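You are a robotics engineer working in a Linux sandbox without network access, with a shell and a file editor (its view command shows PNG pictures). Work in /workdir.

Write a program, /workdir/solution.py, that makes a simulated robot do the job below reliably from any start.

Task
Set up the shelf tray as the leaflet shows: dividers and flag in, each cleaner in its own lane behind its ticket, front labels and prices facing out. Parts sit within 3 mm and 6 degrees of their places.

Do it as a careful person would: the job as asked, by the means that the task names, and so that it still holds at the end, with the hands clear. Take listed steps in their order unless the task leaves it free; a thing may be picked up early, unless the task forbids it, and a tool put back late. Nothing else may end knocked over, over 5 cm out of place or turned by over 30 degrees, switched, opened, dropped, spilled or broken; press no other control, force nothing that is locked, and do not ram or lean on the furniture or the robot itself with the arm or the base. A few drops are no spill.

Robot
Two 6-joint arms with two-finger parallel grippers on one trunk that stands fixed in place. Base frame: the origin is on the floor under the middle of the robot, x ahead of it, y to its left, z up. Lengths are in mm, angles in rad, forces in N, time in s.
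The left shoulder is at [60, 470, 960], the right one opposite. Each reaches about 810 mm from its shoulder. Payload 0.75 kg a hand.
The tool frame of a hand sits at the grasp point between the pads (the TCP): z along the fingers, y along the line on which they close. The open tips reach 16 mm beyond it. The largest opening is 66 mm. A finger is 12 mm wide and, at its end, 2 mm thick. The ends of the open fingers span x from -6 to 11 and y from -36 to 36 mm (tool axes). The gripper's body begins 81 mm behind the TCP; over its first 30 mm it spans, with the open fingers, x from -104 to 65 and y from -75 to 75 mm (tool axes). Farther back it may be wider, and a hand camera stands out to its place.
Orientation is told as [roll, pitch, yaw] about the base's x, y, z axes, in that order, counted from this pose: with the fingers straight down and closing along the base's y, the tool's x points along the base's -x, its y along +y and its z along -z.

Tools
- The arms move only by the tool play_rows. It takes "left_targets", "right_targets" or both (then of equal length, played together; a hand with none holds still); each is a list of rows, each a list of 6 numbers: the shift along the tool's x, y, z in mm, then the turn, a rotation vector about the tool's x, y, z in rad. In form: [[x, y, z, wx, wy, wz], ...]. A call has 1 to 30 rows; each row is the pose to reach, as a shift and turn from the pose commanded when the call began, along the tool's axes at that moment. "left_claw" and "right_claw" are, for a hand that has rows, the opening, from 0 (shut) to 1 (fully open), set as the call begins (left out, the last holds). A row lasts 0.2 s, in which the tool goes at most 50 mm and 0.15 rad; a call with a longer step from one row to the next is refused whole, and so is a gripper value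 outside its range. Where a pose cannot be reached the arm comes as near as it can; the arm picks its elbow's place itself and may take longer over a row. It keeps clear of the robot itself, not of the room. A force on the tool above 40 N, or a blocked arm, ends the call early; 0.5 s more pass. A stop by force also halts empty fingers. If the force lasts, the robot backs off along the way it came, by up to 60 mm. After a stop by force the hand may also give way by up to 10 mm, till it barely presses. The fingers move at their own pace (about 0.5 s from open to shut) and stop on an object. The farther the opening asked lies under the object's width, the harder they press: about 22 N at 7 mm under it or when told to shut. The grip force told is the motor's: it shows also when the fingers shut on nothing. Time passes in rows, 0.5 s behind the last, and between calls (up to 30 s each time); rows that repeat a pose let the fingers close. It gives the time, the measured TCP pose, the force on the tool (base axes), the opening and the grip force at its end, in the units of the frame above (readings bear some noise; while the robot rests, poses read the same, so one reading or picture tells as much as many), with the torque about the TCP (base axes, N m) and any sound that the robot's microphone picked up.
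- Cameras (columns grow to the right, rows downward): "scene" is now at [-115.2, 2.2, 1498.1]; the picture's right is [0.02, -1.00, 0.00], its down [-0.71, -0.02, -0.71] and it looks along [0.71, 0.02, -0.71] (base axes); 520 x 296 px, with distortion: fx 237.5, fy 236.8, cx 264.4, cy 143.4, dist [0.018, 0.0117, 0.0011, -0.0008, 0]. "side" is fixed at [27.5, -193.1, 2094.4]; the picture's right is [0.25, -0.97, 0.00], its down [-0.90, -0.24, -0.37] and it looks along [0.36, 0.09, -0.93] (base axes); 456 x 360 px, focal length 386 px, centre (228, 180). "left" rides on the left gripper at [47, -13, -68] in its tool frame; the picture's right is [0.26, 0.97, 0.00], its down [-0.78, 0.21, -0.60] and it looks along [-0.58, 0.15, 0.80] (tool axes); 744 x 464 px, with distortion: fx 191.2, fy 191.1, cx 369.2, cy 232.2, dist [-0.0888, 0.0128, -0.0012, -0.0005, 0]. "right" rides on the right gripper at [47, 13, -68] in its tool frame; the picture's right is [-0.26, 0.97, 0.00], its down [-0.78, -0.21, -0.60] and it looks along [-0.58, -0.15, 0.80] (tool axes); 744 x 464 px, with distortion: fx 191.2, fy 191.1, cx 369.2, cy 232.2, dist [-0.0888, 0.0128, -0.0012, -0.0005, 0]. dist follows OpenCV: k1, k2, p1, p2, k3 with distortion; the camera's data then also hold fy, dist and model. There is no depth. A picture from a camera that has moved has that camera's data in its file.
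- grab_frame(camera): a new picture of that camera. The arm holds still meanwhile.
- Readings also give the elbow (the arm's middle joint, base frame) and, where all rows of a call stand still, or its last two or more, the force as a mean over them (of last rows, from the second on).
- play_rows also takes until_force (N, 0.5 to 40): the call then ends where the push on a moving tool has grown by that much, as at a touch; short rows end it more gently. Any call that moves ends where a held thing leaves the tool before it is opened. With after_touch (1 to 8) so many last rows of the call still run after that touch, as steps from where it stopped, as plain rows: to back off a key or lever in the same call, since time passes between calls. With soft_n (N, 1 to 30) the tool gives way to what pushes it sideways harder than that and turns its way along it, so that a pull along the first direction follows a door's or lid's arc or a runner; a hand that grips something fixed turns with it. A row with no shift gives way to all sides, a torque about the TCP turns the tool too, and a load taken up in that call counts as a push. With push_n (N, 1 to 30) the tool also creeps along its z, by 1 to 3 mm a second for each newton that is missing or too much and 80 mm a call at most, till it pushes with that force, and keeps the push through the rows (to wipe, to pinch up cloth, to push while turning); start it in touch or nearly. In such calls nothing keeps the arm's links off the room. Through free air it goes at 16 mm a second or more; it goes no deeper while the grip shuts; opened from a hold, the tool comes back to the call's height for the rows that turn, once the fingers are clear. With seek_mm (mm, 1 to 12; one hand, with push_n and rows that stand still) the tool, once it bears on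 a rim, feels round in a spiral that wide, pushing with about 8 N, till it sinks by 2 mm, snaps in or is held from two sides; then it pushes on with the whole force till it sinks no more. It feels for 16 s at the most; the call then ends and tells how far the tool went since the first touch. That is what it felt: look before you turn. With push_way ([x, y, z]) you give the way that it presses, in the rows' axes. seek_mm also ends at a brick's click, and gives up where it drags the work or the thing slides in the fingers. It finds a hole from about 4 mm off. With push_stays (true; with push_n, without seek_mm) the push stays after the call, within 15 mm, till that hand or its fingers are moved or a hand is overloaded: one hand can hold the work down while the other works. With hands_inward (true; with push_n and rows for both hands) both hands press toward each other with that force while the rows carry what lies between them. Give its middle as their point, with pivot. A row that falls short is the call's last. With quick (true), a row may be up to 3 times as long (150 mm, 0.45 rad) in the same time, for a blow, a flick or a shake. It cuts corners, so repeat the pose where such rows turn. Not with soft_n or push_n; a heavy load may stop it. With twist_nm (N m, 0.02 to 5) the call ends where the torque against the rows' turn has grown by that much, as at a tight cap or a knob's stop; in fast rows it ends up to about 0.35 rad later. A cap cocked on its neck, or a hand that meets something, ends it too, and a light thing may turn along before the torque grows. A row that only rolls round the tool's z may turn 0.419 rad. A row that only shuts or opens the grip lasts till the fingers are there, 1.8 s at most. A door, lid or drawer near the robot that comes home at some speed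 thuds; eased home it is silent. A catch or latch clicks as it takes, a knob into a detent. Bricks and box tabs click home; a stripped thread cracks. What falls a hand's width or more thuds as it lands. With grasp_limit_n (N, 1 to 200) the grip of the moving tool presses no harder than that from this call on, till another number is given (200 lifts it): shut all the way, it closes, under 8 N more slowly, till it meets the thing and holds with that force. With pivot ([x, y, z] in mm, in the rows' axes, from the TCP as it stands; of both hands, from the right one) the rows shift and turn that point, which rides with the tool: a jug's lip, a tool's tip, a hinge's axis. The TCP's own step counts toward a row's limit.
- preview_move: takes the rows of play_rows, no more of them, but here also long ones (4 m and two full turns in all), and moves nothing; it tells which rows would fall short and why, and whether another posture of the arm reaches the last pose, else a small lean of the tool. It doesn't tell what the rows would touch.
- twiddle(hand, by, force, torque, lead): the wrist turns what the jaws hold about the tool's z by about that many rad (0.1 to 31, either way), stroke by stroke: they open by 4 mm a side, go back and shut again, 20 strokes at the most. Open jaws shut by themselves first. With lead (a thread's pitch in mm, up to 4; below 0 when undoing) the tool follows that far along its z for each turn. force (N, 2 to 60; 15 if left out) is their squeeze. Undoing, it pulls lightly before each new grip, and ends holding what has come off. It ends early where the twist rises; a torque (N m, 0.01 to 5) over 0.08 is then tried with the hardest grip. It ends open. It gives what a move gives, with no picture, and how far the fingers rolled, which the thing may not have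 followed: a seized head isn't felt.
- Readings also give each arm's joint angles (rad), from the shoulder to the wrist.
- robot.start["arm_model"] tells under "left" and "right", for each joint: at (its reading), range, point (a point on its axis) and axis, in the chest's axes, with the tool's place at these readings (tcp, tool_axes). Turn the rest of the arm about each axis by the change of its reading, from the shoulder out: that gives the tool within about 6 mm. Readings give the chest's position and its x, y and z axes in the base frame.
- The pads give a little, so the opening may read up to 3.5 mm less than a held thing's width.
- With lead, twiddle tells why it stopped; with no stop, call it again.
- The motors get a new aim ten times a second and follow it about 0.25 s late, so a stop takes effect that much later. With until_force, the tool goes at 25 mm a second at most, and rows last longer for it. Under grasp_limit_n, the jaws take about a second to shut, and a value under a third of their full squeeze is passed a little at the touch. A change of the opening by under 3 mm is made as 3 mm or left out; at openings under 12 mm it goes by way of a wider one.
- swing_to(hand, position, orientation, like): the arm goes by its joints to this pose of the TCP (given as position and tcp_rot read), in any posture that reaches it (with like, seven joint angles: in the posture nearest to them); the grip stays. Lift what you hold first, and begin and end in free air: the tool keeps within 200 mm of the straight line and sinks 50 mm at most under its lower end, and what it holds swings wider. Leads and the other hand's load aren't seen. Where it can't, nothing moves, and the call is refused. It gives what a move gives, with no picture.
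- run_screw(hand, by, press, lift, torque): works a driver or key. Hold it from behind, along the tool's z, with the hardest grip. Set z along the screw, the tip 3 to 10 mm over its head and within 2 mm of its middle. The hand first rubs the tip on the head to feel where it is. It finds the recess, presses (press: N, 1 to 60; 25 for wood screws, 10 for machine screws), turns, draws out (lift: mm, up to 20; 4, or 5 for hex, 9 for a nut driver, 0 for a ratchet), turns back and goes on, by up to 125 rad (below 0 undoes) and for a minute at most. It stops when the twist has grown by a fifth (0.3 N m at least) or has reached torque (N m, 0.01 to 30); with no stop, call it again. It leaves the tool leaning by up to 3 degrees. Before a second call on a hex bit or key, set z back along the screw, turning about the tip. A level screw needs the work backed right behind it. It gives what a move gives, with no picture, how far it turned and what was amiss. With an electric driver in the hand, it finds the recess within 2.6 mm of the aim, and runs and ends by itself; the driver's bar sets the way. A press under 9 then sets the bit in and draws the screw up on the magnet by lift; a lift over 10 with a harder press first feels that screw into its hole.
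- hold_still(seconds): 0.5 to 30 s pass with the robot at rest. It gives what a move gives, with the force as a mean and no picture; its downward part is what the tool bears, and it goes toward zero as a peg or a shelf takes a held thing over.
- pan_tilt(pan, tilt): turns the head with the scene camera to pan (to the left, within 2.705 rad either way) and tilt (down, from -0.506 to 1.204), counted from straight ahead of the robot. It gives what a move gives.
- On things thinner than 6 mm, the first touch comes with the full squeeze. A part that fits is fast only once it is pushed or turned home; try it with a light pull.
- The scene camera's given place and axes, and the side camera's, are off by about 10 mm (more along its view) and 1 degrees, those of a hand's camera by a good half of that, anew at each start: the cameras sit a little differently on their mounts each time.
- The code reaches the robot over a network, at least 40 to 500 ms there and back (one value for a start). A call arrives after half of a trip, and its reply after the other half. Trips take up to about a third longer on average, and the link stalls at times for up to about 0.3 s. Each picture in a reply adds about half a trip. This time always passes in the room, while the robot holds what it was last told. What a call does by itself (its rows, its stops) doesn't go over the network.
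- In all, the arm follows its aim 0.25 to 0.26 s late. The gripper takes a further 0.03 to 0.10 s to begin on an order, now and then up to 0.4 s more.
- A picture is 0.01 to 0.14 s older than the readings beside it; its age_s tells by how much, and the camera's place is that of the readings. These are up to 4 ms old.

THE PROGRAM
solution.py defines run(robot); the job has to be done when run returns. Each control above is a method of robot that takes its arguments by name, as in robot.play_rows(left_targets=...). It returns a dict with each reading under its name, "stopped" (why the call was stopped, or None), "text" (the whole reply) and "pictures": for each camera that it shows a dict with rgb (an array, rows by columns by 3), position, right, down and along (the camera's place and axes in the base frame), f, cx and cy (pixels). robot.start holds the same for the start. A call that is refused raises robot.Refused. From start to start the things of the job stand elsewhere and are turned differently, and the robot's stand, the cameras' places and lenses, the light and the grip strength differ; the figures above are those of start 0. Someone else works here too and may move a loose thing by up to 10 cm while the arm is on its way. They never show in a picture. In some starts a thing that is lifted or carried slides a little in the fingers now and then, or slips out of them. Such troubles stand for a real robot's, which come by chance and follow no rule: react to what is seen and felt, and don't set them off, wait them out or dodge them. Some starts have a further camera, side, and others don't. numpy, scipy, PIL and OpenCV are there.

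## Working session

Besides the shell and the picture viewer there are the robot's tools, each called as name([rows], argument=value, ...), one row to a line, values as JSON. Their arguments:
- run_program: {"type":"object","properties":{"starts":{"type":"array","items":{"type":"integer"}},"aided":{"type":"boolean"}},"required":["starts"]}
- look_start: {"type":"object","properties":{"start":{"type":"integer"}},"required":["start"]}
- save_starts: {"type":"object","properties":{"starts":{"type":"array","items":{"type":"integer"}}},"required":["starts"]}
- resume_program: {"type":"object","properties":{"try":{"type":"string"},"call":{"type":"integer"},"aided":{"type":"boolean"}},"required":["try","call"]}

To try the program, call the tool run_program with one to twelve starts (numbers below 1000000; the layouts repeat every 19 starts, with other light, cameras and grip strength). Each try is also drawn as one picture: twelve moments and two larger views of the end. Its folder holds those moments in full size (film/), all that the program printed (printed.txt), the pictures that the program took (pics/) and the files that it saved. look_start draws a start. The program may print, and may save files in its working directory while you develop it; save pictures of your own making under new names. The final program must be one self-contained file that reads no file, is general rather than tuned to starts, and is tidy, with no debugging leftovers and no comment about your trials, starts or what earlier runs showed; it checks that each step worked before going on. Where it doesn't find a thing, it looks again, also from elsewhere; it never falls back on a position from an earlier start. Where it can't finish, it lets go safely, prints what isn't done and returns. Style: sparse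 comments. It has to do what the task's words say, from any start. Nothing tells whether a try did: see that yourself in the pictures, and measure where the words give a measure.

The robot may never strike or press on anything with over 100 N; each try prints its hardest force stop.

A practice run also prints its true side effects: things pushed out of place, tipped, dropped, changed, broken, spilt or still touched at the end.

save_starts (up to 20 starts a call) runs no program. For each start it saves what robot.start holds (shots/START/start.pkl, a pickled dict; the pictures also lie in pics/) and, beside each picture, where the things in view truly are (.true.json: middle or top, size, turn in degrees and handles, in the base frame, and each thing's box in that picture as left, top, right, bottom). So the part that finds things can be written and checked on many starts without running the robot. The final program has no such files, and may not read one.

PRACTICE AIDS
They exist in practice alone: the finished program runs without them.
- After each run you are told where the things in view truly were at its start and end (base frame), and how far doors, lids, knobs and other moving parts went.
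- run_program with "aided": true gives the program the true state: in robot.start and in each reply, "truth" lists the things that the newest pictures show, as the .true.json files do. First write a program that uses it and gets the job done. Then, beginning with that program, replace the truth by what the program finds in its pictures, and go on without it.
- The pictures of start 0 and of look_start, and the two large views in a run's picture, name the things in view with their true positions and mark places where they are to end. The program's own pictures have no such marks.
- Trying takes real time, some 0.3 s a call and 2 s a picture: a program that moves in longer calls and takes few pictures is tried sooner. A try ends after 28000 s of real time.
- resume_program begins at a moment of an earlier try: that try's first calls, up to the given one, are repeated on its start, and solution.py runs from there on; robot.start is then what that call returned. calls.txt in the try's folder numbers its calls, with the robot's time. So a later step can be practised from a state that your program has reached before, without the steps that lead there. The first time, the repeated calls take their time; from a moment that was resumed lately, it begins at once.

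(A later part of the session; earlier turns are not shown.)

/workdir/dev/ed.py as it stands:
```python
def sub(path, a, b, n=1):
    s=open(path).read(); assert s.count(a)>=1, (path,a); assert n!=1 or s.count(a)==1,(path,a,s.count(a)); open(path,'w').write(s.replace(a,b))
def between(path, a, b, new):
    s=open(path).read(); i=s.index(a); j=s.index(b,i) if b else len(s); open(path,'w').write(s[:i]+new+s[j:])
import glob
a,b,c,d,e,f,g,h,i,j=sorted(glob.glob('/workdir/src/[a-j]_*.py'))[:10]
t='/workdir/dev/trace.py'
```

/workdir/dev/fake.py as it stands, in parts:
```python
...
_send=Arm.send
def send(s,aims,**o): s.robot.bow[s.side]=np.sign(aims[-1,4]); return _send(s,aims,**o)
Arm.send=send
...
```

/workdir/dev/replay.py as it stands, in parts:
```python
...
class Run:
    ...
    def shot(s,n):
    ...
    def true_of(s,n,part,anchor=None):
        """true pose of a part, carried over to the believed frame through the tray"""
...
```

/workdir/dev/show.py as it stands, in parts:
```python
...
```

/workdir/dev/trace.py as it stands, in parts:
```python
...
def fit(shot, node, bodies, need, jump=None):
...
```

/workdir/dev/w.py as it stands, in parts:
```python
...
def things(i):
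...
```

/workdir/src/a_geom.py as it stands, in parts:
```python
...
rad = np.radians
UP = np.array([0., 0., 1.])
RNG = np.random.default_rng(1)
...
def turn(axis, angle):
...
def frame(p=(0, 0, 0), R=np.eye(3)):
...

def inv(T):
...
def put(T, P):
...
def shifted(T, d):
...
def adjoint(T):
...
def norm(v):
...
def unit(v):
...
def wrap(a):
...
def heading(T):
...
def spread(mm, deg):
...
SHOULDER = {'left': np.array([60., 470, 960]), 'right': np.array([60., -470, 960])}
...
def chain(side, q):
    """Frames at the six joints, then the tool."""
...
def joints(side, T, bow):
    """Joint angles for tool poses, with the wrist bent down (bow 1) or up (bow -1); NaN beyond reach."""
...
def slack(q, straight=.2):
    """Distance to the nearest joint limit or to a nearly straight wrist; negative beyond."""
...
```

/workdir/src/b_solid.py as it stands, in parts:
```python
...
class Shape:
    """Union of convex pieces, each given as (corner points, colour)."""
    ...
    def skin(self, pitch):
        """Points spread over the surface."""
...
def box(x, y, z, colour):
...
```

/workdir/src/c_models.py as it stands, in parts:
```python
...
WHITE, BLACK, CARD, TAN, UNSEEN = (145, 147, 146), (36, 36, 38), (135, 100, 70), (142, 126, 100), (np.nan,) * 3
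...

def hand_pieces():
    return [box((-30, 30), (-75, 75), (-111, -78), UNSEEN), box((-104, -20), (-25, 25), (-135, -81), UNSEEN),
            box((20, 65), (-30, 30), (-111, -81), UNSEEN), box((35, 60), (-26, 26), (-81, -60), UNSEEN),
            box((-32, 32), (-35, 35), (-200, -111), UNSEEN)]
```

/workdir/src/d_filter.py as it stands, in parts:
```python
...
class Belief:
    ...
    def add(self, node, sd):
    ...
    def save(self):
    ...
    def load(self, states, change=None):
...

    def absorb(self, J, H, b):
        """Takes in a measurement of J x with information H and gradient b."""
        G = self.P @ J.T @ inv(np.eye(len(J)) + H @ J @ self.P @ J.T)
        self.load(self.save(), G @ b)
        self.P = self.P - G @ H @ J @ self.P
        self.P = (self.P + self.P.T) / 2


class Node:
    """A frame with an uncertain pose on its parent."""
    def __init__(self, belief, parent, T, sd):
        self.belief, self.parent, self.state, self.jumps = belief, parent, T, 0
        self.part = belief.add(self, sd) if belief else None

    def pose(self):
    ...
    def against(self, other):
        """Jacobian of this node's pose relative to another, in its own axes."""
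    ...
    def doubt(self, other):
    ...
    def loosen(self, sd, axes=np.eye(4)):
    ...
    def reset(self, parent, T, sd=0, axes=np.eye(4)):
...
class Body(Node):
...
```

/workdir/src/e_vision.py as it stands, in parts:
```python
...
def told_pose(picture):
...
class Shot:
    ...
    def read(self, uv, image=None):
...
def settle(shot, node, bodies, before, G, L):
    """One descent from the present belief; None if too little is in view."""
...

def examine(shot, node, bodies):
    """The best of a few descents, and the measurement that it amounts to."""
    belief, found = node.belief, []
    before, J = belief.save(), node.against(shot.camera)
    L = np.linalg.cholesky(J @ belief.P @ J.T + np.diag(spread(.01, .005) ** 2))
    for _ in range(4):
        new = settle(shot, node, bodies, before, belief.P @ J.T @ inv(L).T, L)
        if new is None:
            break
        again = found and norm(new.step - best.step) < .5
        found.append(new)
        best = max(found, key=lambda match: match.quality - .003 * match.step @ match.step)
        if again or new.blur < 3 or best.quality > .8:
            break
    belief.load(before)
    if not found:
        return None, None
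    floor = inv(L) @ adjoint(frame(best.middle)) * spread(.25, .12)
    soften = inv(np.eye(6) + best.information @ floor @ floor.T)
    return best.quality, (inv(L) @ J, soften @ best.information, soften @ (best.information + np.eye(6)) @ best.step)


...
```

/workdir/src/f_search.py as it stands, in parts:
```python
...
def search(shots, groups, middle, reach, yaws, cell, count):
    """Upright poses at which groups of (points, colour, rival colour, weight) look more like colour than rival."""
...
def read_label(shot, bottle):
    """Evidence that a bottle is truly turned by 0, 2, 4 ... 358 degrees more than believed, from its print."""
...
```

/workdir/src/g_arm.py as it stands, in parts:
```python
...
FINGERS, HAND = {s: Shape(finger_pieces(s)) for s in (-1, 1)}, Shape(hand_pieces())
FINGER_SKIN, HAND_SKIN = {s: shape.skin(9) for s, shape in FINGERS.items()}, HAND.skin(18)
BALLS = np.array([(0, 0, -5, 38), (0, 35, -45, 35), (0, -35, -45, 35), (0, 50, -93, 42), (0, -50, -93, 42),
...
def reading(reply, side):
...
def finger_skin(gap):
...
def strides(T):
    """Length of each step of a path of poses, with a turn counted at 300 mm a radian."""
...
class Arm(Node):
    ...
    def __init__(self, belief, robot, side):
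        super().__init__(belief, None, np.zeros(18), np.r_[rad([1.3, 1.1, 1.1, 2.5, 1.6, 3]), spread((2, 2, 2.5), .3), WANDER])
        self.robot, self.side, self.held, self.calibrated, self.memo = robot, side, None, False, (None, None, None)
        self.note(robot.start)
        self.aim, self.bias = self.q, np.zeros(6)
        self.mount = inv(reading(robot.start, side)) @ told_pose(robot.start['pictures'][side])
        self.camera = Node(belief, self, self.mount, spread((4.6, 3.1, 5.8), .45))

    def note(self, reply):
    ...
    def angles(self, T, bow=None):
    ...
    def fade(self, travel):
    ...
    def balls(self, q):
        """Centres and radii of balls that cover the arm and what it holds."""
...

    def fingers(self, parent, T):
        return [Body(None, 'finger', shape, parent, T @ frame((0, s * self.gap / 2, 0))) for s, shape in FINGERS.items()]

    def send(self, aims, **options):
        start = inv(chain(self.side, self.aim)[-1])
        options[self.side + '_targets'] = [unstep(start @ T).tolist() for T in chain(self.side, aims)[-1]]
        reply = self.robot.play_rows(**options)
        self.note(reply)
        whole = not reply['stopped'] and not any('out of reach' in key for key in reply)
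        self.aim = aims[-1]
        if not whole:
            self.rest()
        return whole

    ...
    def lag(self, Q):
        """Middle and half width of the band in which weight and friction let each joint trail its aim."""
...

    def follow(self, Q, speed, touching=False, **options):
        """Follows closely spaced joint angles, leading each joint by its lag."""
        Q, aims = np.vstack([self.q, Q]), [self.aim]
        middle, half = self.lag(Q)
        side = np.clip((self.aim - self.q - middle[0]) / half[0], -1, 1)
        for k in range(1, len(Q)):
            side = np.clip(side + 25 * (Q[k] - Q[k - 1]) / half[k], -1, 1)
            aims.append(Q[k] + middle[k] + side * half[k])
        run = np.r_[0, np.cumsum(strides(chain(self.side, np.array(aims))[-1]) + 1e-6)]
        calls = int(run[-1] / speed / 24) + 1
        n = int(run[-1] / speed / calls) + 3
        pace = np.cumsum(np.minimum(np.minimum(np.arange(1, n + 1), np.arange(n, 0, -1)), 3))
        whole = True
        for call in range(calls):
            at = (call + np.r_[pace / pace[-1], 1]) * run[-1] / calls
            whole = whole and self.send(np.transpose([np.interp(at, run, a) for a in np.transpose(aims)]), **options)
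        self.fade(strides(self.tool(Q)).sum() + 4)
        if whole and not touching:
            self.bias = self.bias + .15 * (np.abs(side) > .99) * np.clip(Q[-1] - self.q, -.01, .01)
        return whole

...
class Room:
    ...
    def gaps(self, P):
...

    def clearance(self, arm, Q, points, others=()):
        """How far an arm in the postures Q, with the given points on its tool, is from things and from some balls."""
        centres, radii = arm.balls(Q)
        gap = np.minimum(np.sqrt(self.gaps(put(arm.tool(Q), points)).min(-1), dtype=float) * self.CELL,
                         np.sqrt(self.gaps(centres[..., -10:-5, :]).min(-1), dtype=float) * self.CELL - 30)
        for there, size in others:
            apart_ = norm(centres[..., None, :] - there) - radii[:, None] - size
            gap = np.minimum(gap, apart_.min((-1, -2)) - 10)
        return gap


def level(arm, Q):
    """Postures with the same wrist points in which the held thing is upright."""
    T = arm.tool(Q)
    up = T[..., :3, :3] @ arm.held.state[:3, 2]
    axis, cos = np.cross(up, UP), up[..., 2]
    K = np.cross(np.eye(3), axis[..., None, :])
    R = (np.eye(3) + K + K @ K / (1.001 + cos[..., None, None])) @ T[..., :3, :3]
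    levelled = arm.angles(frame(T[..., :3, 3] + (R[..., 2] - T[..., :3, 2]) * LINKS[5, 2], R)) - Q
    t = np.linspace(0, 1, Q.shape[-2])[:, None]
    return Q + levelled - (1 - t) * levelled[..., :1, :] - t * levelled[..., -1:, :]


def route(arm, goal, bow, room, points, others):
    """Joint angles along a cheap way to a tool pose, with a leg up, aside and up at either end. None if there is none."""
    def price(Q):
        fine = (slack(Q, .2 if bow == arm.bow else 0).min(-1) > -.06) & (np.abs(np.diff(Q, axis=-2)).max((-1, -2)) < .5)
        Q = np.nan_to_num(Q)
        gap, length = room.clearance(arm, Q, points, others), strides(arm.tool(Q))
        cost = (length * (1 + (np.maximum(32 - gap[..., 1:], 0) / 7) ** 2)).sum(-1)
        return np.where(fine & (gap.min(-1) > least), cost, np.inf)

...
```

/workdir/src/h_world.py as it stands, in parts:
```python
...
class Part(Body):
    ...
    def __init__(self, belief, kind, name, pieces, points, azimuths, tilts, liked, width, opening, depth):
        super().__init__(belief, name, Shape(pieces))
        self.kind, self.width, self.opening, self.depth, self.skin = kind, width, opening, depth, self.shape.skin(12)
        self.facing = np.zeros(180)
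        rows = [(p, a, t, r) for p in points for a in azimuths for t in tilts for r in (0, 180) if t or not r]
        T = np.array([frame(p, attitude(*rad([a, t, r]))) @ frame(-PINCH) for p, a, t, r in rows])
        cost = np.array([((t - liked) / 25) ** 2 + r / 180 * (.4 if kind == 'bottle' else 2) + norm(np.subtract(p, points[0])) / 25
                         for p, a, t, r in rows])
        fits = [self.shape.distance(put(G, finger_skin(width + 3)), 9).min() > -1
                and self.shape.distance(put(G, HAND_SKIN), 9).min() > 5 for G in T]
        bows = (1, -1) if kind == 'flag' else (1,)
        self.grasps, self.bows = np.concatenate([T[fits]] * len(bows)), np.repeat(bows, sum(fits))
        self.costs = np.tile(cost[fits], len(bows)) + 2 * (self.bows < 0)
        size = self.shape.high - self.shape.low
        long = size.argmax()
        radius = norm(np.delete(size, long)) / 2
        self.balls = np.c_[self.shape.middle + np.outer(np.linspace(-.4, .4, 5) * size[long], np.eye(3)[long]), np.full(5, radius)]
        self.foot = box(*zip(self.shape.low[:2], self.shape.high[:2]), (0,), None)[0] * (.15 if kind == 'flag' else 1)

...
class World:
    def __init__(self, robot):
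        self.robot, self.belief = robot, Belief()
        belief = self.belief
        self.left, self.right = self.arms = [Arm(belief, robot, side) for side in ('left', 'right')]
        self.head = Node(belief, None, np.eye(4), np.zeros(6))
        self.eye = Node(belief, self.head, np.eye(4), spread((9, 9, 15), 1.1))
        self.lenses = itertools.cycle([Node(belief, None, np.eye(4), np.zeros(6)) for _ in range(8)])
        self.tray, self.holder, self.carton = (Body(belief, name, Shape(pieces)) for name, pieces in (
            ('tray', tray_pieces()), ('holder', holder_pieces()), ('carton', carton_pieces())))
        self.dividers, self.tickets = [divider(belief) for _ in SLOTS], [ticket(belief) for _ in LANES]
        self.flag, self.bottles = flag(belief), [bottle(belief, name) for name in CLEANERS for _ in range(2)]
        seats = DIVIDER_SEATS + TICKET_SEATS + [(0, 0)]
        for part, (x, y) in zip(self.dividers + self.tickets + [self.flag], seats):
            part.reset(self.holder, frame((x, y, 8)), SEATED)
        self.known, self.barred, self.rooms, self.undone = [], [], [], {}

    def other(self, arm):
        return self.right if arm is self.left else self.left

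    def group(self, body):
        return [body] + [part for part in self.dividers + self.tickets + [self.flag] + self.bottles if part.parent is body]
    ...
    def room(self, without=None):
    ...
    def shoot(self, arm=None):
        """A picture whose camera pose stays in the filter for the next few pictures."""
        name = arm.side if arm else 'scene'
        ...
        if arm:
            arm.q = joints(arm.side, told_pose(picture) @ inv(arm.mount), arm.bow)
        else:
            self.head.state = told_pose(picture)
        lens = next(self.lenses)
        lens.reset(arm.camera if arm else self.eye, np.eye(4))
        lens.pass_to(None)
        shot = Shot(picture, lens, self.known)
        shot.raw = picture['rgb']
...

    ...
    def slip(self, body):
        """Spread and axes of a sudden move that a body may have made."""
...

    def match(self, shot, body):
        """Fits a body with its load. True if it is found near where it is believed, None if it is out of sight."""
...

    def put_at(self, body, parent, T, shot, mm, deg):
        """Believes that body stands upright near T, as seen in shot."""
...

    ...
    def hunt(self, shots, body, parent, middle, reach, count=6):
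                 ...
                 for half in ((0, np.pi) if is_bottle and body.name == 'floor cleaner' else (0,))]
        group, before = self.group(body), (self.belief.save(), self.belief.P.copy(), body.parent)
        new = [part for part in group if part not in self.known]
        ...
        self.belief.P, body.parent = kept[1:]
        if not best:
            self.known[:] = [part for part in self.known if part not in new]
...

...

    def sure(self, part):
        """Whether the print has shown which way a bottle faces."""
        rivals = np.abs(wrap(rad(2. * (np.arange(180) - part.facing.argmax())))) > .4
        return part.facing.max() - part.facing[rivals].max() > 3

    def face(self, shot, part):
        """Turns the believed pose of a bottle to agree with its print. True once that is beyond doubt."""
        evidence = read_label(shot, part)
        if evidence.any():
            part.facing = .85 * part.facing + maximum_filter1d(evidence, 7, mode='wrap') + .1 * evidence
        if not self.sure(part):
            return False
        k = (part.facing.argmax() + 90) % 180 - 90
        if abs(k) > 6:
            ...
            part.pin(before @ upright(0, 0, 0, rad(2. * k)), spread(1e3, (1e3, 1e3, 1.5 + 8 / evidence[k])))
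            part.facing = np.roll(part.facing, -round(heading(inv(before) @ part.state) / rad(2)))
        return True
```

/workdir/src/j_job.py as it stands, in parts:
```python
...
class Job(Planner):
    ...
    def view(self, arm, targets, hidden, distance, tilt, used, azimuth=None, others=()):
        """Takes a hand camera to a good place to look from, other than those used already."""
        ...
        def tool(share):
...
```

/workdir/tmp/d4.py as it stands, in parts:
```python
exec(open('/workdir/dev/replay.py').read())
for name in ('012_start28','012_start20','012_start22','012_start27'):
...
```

```bash
cd /workdir && cp -r src tmp/src_012 && cat > tmp/f1.py <<'E'
exec(open('/workdir/dev/replay.py').read())
import re
for name in sys.argv[1:]:
    R=Run(name); L=open(f'/workdir/runs/{name}/trace.txt').read().split('\n'); out={}
    for a,b in zip(L,L[1:]):
        m=re.search(r'fit [LR](\d+) (.*) q=',a)
        if m and ' face ' in b and int(m.group(1))<340:
            n=int(m.group(1)); sh=R.shot(n); j=R.job
            c=[p for p in j.bottles if p.name==m.group(2) and p in j.known]
            held=[p for p in c if p.parent in j.arms]
            if not held: 
                arm=min(j.arms,key=lambda a:min(norm(a.pose()[:3,3]-put(p.pose(),(0,0,160))) for p in c)); p=min(c,key=lambda p:norm(arm.pose()[:3,3]-put(p.pose(),(0,0,160))))
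            else: p=held[0]
            j.match(sh,j.tray); j.match(sh,p); T=R.true_of(n,p)
            if T is None: continue
            e=read_label(sh,p); d=np.degrees(wrap(heading(T)-heading(p.pose()))); off=np.abs(wrap(rad(2.*np.arange(180)-d)))
            out.setdefault(p.name,[]).append((round(e[off<.3].max()-e[off>.4].max(),1),round(e.max(),1)))
    for k,v in out.items(): v=np.array(v); print(name,k,len(v),'zero',(v[:,1]==0).sum(),'neg',sorted(map(tuple,v[v[:,0]<-.5].tolist())),'pos',np.percentile(v[v[:,0]>0,0],[10,50,90]),flush=True)
E
export OMP_NUM_THREADS=1; (timeout 560 python3 tmp/f1.py 012_start20 012_start21 012_start25 > tmp/o1.txt 2>&1 &  timeout 560 python3 tmp/f1.py 012_start22 012_start26 012_start27 012_start28 > tmp/o2.txt 2>&1; wait); cat tmp/o1.txt tmp/o2.txt | cut -c1-260
```

```text
012_start20 toilet cleaner 73 zero 17 neg [] pos [ 0.6  27.   41.65]
012_start20 bathroom cleaner 97 zero 53 neg [] pos [ 0.33 12.75 17.4 ]
012_start20 floor cleaner 24 zero 12 neg [] pos [20.84 35.5  41.73]
012_start20 bleach 8 zero 1 neg [] pos [2.06 2.3  9.74]
012_start21 toilet cleaner 42 zero 3 neg [(-2.2, 2.2), (-2.0, 2.2), (-1.5, 1.5), (-1.1, 1.1), (-1.0, 1.0), (-1.0, 1.0), (-0.9, 0.9), (-0.9, 0.9), (-0.8, 1.7), (-0.7, 0.7)] pos [ 1.06 14.6  38.74]
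012_start21 bathroom cleaner 50 zero 11 neg [] pos [ 8.84 14.7  42.22]
012_start21 floor cleaner 40 zero 4 neg [] pos [24.25 30.95 35.85]
012_start21 bleach 21 zero 1 neg [(-2.2, 5.5), (-2.1, 5.9), (-2.0, 5.8), (-0.9, 2.0)] pos [ 1.1   3.25 10.65]
012_start25 toilet cleaner 34 zero 7 neg [(-15.8, 16.0), (-10.1, 10.2), (-9.0, 9.1), (-3.8, 3.8), (-2.4, 2.4), (-2.2, 2.2), (-2.1, 2.1), (-1.3, 1.4)] pos [ 5.94 25.6  37.1 ]
012_start25 bathroom cleaner 50 zero 9 neg [] pos [10.7 14.  22.5]
012_start25 floor cleaner 8 zero 0 neg [] pos [17.44 26.15 39.89]
012_start25 bleach 51 zero 12 neg [(-1.9, 1.9), (-1.5, 9.3), (-1.3, 1.3), (-0.9, 8.6), (-0.7, 3.5)] pos [ 0.4  8.1 12.1]
012_start22 toilet cleaner 48 zero 13 neg [] pos [21.24 29.7  38.02]
012_start22 bathroom cleaner 80 zero 35 neg [] pos [ 5.3  13.3  22.52]
012_start22 floor cleaner 20 zero 2 neg [] pos [21.57 27.75 36.56]
012_start22 bleach 20 zero 10 neg [(-1.2, 7.4)] pos [2.68 5.4  7.76]
012_start26 toilet cleaner 26 zero 4 neg [] pos [10.49 33.25 47.64]
012_start26 bathroom cleaner 27 zero 11 neg [] pos [ 5.45 10.1  16.9 ]
012_start26 floor cleaner 12 zero 1 neg [] pos [ 5.3 13.2 20.4]
012_start26 bleach 17 zero 8 neg [] pos [2.06 2.4  8.82]
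012_start27 toilet cleaner 32 zero 10 neg [(-0.8, 0.8), (-0.6, 0.6)] pos [22.59 28.5  35.92]
012_start27 bathroom cleaner 31 zero 2 neg [] pos [ 4.32 15.4  26.44]
012_start27 floor cleaner 10 zero 1 neg [] pos [33.16 35.6  39.68]
012_start27 bleach 17 zero 1 neg [(-2.8, 7.8), (-2.7, 8.1), (-2.1, 3.6)] pos [ 1.39  5.8  11.39]
012_start28 toilet cleaner 52 zero 14 neg [] pos [ 6.73 22.75 42.71]
012_start28 bathroom cleaner 153 zero 79 neg [] pos [ 1.53  7.45 17.6 ]
012_start28 floor cleaner 12 zero 1 neg [] pos [12.4 24.8 25.4]
012_start28 bleach 12 zero 6 neg [] pos [2.85 3.35 7.3 ]
```

```bash
cd /workdir && cat > tmp/g1.py <<'E'
import re,glob,numpy as np
rows=[]
for f in sorted(glob.glob('/workdir/runs/012*/trace.txt')):
    L=open(f).read().split('\n'); bad=False
    for l in L:
        if "robot's body" in l: bad=True
        m=re.search(r'go (\w+) \[(.*?)\] az(-?\d+) t(\d+)(\w) (\w+)',l)
        if m:
            p=np.array(m.group(2).split(),float); a,t=np.radians([float(m.group(3)),float(m.group(4))]); z=np.array([np.sin(t)*np.cos(a),np.sin(t)*np.sin(a),-np.cos(t)]); w=p-200*z
            if bad or (w[0]<20 and m.group(6)=='ok'): rows.append((bad,m.group(1)[0],tuple(w.round().astype(int).tolist()),tuple(p.astype(int).tolist()),f[-12:-10]))
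            bad=False
for r in sorted(set(rows),key=lambda r:r[2][0])[:45]: print(r)
print(len(rows))
E
python3 tmp/g1.py; python3 - <<'E'
exec(open('/workdir/dev/lab.py').read())
print(len(HAND_SKIN),len(finger_skin(20)))
E
```

```text
(False, 'r', (-149, -3, 1154), (26, 44, 1069), '27')
(False, 'r', (-146, 54, 1031), (44, 105, 996), '25')
(False, 'r', (-120, -16, 1160), (55, 31, 1075), '25')
(True, 'l', (-98, -91, 1003), (92, -142, 968), '25')
(False, 'r', (-94, -2, 1154), (81, 45, 1069), '27')
(False, 'l', (-91, -5, 1145), (66, -96, 1060), '28')
(False, 'l', (-91, -5, 1146), (66, -96, 1061), '28')
(False, 'l', (-88, 93, 1290), (60, 53, 1161), '25')
(False, 'r', (-84, 18, 1000), (113, 18, 965), '26')
(False, 'r', (-79, 98, 1029), (111, 149, 994), '21')
(False, 'r', (-79, 96, 1000), (118, 96, 965), '26')
(False, 'r', (-74, -38, 1029), (97, 60, 994), '21')
(False, 'r', (-71, 0, 1004), (119, 51, 969), '23')
(False, 'r', (-62, -37, 1111), (119, -37, 1026), '27')
(False, 'r', (-56, 56, 1117), (119, 9, 1032), '25')
(False, 'l', (-53, -78, 1000), (118, -176, 965), '28')
(False, 'r', (-51, 43, 1117), (130, 43, 1032), '25')
(False, 'r', (-50, 37, 1111), (125, 84, 1026), '27')
(False, 'l', (-43, -60, 1122), (132, -107, 1037), '25')
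(False, 'r', (-42, 100, 1014), (148, 151, 979), '25')
(False, 'r', (-41, -29, 1135), (140, -29, 1050), '23')
(False, 'r', (-40, -47, 1168), (117, 44, 1083), '27')
(False, 'r', (-40, 27, 1160), (135, 74, 1075), '21')
(False, 'l', (-37, 103, 1138), (91, -25, 1053), '26')
(False, 'r', (-36, 8, 1135), (139, 55, 1050), '23')
(False, 'r', (-36, 10, 1134), (139, 57, 1049), '23')
(False, 'r', (-32, 47, 1006), (165, 47, 971), '27')
(False, 'l', (-27, -8, 1007), (112, -147, 972), '25')
(False, 'l', (-26, -9, 1007), (113, -148, 972), '25')
(False, 'l', (-24, -87, 1145), (151, -134, 1060), '20')
(False, 'l', (-23, -86, 1145), (152, -133, 1060), '20')
(False, 'l', (-20, 27, 1087), (137, -64, 1002), '26')
(False, 'r', (-20, 11, 1132), (155, 58, 1047), '25')
(False, 'r', (-14, -7, 1117), (167, -7, 1032), '21')
(False, 'r', (-11, 24, 1111), (146, 115, 1026), '27')
(False, 'r', (-8, 13, 1090), (173, 13, 1005), '28')
(False, 'l', (-8, 29, 1150), (149, -62, 1065), '25')
(False, 'r', (-4, 84, 998), (186, 135, 963), '28')
(False, 'r', (-1, -340, 1107), (127, -212, 1022), '26')
(False, 'r', (-1, -66, 1089), (156, 25, 1004), '26')
(False, 'r', (2, 100, 1090), (183, 100, 1005), '28')
(False, 'l', (2, 30, 1084), (183, 30, 999), '26')
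(False, 'l', (6, 160, 1244), (154, 120, 1115), '27')
(False, 'r', (8, 40, 1014), (198, 91, 979), '25')
(False, 'l', (9, 86, 1118), (166, -5, 1033), '26')
59
254 296
```

```bash
cd /workdir && cat > tmp/ed1.py <<'E'
exec(open('/workdir/dev/ed.py').read())
# ---- models
between(c,'def hand_pieces():',None,'''def hand_pieces(inset=0):
    return [box(*(np.add(span, (inset, -inset)) for span in spans), UNSEEN) for spans in (
        [(-30, 30), (-75, 75), (-111, -78)], [(-104, -20), (-25, 25), (-135, -81)], [(20, 65), (-30, 30), (-111, -81)],
        [(35, 60), (-26, 26), (-81, -60)], [(-32, 32), (-35, 35), (-200, -111)])]
''')
# ---- filter
sub(d,'''    def absorb(self''','''    def snapshot(self):
        return self.save(), self.P.copy()

    def restore(self, snapshot):
        self.load(snapshot[0])
        self.P = snapshot[1].copy()

    def absorb(self''')
sub(d,"self.belief, self.parent, self.state, self.jumps = belief, parent, T, 0","self.belief, self.parent, self.state = belief, parent, T")
# ---- vision
between(e,'def examine(',None,'''def fit(shot, node, bodies, need):
    """Fits the outlines of bodies by moving node. Returns how well they match; None if they are out of view.

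    The filter takes the best of a few descents in, if the match is as good as needed.
    """
    belief, found = node.belief, []
    before, J = belief.save(), node.against(shot.camera)
    L = np.linalg.cholesky(J @ belief.P @ J.T + np.diag(spread(.01, .005) ** 2))
    for _ in range(4):
        new = settle(shot, node, bodies, before, belief.P @ J.T @ inv(L).T, L)
        if new is None:
            break
        again = found and norm(new.step - best.step) < .5
        found.append(new)
        best = max(found, key=lambda match: match.quality - .003 * match.step @ match.step)
        if again or new.blur < 3 or best.quality > .8:
            break
    belief.load(before)
    if not found:
        return None
    if best.quality >= need:
        floor = inv(L) @ adjoint(frame(best.middle)) * spread(.25, .12)
        soften = inv(np.eye(6) + best.information @ floor @ floor.T)
        belief.absorb(inv(L) @ J, soften @ best.information, soften @ (best.information + np.eye(6)) @ best.step)
    return best.quality
''')
# ---- arms
sub(g,"FINGER_SKIN, HAND_SKIN = {s: shape.skin(9) for s, shape in FINGERS.items()}, HAND.skin(18)",
"""INSET = 7
FINGER_SKIN, HAND_CORE = {s: shape.skin(9) for s, shape in FINGERS.items()}, Shape(hand_pieces(INSET)).skin(13)""")
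sub(g,"""        self.note(robot.start)
        self.aim, self.bias = self.q, np.zeros(6)
        self.mount = inv(reading(robot.start, side)) @ told_pose(robot.start['pictures'][side])
        self.camera = Node(belief, self, self.mount, spread((4.6, 3.1, 5.8), .45))
""","""        self.note(robot.start)
        self.aim, self.bias, self.twin = self.q, np.zeros(6), None
        mount = inv(reading(robot.start, side)) @ told_pose(robot.start['pictures'][side])
        self.camera = Node(belief, self, mount, spread((5, 4.5, 10), .5))
""")
sub(g,"""        self.note(reply)
        whole =""","""        self.note(reply)
        self.twin.note(reply)
        whole =""")
between(g,"    def fingers(self, parent, T):","    def send(",'''    def spacing(self, Q, others):
        """How far the arm in the postures Q is from some sets of balls."""
        centres, radii = self.balls(Q)
        return np.min([(norm(centres[..., None, :] - there) - radii[:, None] - size).min((-1, -2)) for there, size in others], 0)

    def fingers(self, parent, T):
        return [Body(None, 'finger', shape, parent, T @ frame((0, s * self.gap / 2, 0))) for s, shape in FINGERS.items()]

''')
between(g,"    def follow(self","        self.fade(strides",'''    def follow(self, Q, speed, touching=False, **options):
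        """Follows closely spaced joint angles at speeds in mm a row, leading each joint by its lag."""
        Q, aims = np.vstack([self.q, Q]), [self.aim]
        middle, half = self.lag(Q)
        side = np.clip((self.aim - self.q - middle[0]) / half[0], -1, 1)
        for k in range(1, len(Q)):
            side = np.clip(side + 25 * (Q[k] - Q[k - 1]) / half[k], -1, 1)
            aims.append(Q[k] + middle[k] + side * half[k])
        run = np.r_[0, np.cumsum(strides(chain(self.side, np.array(aims))[-1]) / speed + 1e-6)]
        calls = int(run[-1] / 23) + 1
        n = int(run[-1] / calls) + 3
        pace = np.cumsum(np.minimum(np.minimum(np.arange(1, n + 1), np.arange(n, 0, -1)), 3))
        whole = True
        for call in range(calls):
            waits = np.ones(0 if call < calls - 1 else 4 if np.max(speed) > 13 else 1)
            at = (call + np.r_[pace / pace[-1], waits]) * run[-1] / calls
            whole = whole and self.send(np.transpose([np.interp(at, run, a) for a in np.transpose(aims)]), **options)
''')
between(g,"    def clearance(self","def level(",'''    def clearance(self, arm, Q, points):
        """How far an arm in the postures Q, with the given points on its tool, is from things."""
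        T = arm.tool(Q)
        groups = (put(T, HAND_CORE), INSET), (put(T, points), 0), (arm.balls(Q)[0][..., -10:-5, :], 30)
        return np.min([np.sqrt(self.gaps(P).min(-1), dtype=float) * self.CELL - radius for P, radius in groups], 0)


''')
between(g,"def route(",None,'''def route(arm, goal, bow, room, points):
    """Joint angles and speeds along a cheap way to a tool pose, with a leg up, aside and up at either end; else None."""
    def margins(Q):
        """Clearance, and whether it is enough: near an end, a little less than at that end will do."""
        T, gap, apart_ = arm.tool(Q), room.clearance(arm, Q, points), arm.spacing(Q, others)
        far = strides(np.stack(np.broadcast_arrays(T[..., None, :, :], arm.tool(ends)), -3))[..., 0]
        need = np.minimum(np.where(far < graze, tight, np.where(far < 220, np.maximum(tight, .5), 9)).min(-1), 9)
        return np.minimum(gap, apart_ - 10), (gap > need) & (apart_ > nearest)

    def price(Q):
        fine = (slack(Q, .2 if bow == arm.bow else 0).min(-1) > -.06) & (np.abs(np.diff(Q, axis=-2)).max((-1, -2)) < .5)
        Q = np.nan_to_num(Q)
        gap, enough = margins(Q)
        cost = (strides(arm.tool(Q)) * (1 + (np.maximum(32 - gap[..., 1:], 0) / 7) ** 2)).sum(-1)
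        return np.where(fine & enough.all(-1), cost, np.inf)

    def legs(T, bow, at_random):
        back = -unit(unit((T[:3, 3] - SHOULDER[arm.side]) * (1, 1, 0)) + (1, 0, 0))
        moves = [(up * UP, away * back, more * UP) for up, away, more in [
            (0, 0, 0), (25, 0, 0), (60, 0, 0), (110, 0, 0), (180, 0, 0), (0, 70, 0), (0, 140, 0), (25, 70, 0), (60, 70, 0),
            (110, 70, 0), (110, 140, 0), (180, 140, 0), (0, 70, 70), (12, 100, 130), (25, 140, 70), (60, 140, 110)]]
        if at_random:
            moves = [(120 * up ** 3 * UP, 200 * away * turn(2, 4 * (way - .5)) @ back, 200 * more * UP)
                     for up, away, way, more in RNG.random((90, 4))]
        Q = arm.angles(shifted(T, np.clip(np.arange(25)[:, None] / 8 - np.arange(3), 0, 1) @ np.array(moves)), bow)
        cost = price(Q)
        keep = np.flatnonzero(np.isfinite(cost))[:16]
        return Q[keep], cost[keep]

    def across(a, b, n):
        Q = a[:, None] + np.linspace(0, 1, n)[:, None] * (b - a)[:, None]
        return level(arm, Q) if arm.held else Q

    def closely(Q):
        run = np.r_[0, np.cumsum(strides(arm.tool(Q)) + 1e-6)]
        Q = np.transpose([np.interp(np.linspace(0, run[-1], int(run[-1] / 3) + 7), run, q) for q in Q.T])
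        gap, enough = margins(Q)
        speeds = np.interp(minimum_filter1d(gap, 15), (6, 36), (12, 24 if arm.held else 36))
        return (Q[1:], speeds[1:]) if enough.all() else None

    ends, others = np.array([arm.q, arm.angles(goal, bow)]), [arm.twin.balls(arm.twin.q)]
    if slack(ends[1]) < -.06 or arm.spacing(ends[1], others) < 5:
        return None
    tight, nearest = room.clearance(arm, ends, points) - 2.5, min(15, arm.spacing(ends, others).min() - 2.5)
    for attempt, graze in enumerate((15, 15, 15, 30, 30, 50)):
        (A, out), (B, home) = legs(arm.pose(), arm.bow, attempt % 3), legs(goal, bow, attempt % 3)
        i, j = (k.ravel() for k in np.indices((len(A), len(B))))
        bound = out[i] + home[j] + strides(arm.tool(np.stack([A[i, -1], B[j, -1]], 1)))[:, 0]
        best, way = np.inf, None
        for batch in np.array_split(np.argsort(bound), len(bound) // 16 + 1):
            if not len(batch) or bound[batch[0]] > best:
                break
            middles = across(A[i[batch], -1], B[j[batch], -1], 40)
            costs = price(middles) + out[i[batch]] + home[j[batch]]
            for k in np.argsort(costs):
                checked = costs[k] < best and closely(np.vstack([A[i[batch[k]]], middles[k], B[j[batch[k]], ::-1]]))
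                if checked:
                    best, way = costs[k], checked
        if way:
            return way
    return None
''')
sub(a,"maximum_filter1d\n","maximum_filter1d, minimum_filter1d\n")
# ---- world
sub(h,"put(G, HAND_SKIN), 9).min() > 5","put(G, HAND_CORE), 20).min() > INSET + 4")
sub(h,"""        self.head = Node""","""        self.left.twin, self.right.twin = self.right, self.left
        self.head = Node""")
sub(h,'''    def other(self, arm):
        return self.right if arm is self.left else self.left

''','')
sub(h,"""        if arm:
            arm.q = joints(arm.side, told_pose(picture) @ inv(arm.mount), arm.bow)
        else:
            self.head.state = told_pose(picture)
        lens = next(self.lenses)
        lens.reset(arm.camera if arm else self.eye, np.eye(4))
""","""        if not arm:
            self.head.state = told_pose(picture)
        lens = next(self.lenses)
        lens.reset(arm.camera if arm else self.eye, np.eye(4), spread(.25, .06))
""")
between(h,"    def match(self","    def put_at(",'''    def match(self, shots, body):
        """Fits a body with its load, and returns the pictures that bear it out.

        A sudden move is assumed if that explains all the pictures together clearly better.
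        """
        def trial(order, moved):
            self.belief.restore(before)
            if moved:
                body.loosen(*self.slip(body))
            qualities = [fit(shot, body, bodies, body.need) for shot in order]
            good = [shot for shot, quality in zip(order, qualities) if (quality or 0) >= body.need]
            gain = sum(quality - .7 * body.need for quality in qualities if (quality or 0) >= body.need)
            return gain - moved * (.06 + .035 * len(order)), good, self.belief.snapshot(), qualities

        bodies, before = [part for part in self.group(body) if part in self.known], self.belief.snapshot()
        trials = [trial(shots, False)]
        if any(quality is not None and quality < .8 for quality in trials[0][3]):
            trials += [trial(order, True) for order in (shots, shots[::-1])[:len(shots)]]
        _, good, after, _ = max(trials, key=lambda result: result[0])
        self.belief.restore(after)
        if body in self.bottles:
            for shot in good:
                self.face(shot, body)
        return good

''')
between(h,"        group, before = self.group(body)","        if not best:",'''        group, before, former = self.group(body), self.belief.snapshot(), body.parent
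        new = [part for part in group if part not in self.known]
        self.known += new
        best, kept = 0, before
        for T in poses:
            self.put_at(body, parent, T, shots[0], *((5, 12) if is_bottle else (12, 4)))
            if max([fit(shot, body, group, body.need) or 0 for shot in shots]) >= body.need:
                score = sum(q - body.need + .12 for q in (fit(shot, body, group, 2) for shot in shots) if q is not None)
                if score > best:
                    best, kept = score, self.belief.snapshot()
            self.belief.restore(before)
            if best > .3 * len(shots):
                break
        self.belief.restore(kept)
        body.parent = parent if best else former
''')
between(h,"    def sure(self","        k = (part.facing.argmax()",'''    def sure(self, part):
        """Whether the print has shown which way a bottle faces."""
        return lead(part.facing) > 3

    def face(self, shot, part):
        """Turns the believed pose of a bottle to agree with its print, once that is beyond doubt."""
        evidence = read_label(shot, part)
        vote = maximum_filter1d(evidence, 7, mode='wrap') + .1 * evidence
        part.facing = part.facing + vote * min(lead(vote) / 6, 1)
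        part.facing = np.maximum(part.facing - part.facing.max(), -45)
        if not self.sure(part):
            return
''')
sub(h,"""            part.facing = np.roll(part.facing, -round(heading(inv(before) @ part.state) / rad(2)))
        return True
""","""            part.facing = np.roll(part.facing, -round(heading(inv(before) @ part.state) / rad(2)))
""")
open(f,'a').write('''

def lead(evidence):
    """By how much the best turn beats all that differ much from it."""
    return evidence.max() - np.roll(evidence, -evidence.argmax())[12:-11].max()
''')
E
python3 tmp/ed1.py && tail -12 src/f_search.py
```

```text
    cover, wanted = smooth(w, 10, 20) + 1e-9, tone(smooth(wanted, blur, 1.5 * blur))
    pictures = np.array([detail(tone(shot.read(shot.pixel(P + dz * T[:3, 2]).reshape(A.shape + (2,))))) for dz in range(-4, 5)])
    match = np.zeros(180)
    for k in range(180) if half == 90 else (0, 90):
        match[k] = (pictures @ detail(np.roll(wanted, k, 1))).max()
    return -min(w.sum() / 25, 30) * np.log(1 - np.clip(match, 0, .9) ** 2)


def lead(evidence):
    """By how much the best turn beats all that differ much from it."""
    return evidence.max() - np.roll(evidence, -evidence.argmax())[12:-11].max()
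```

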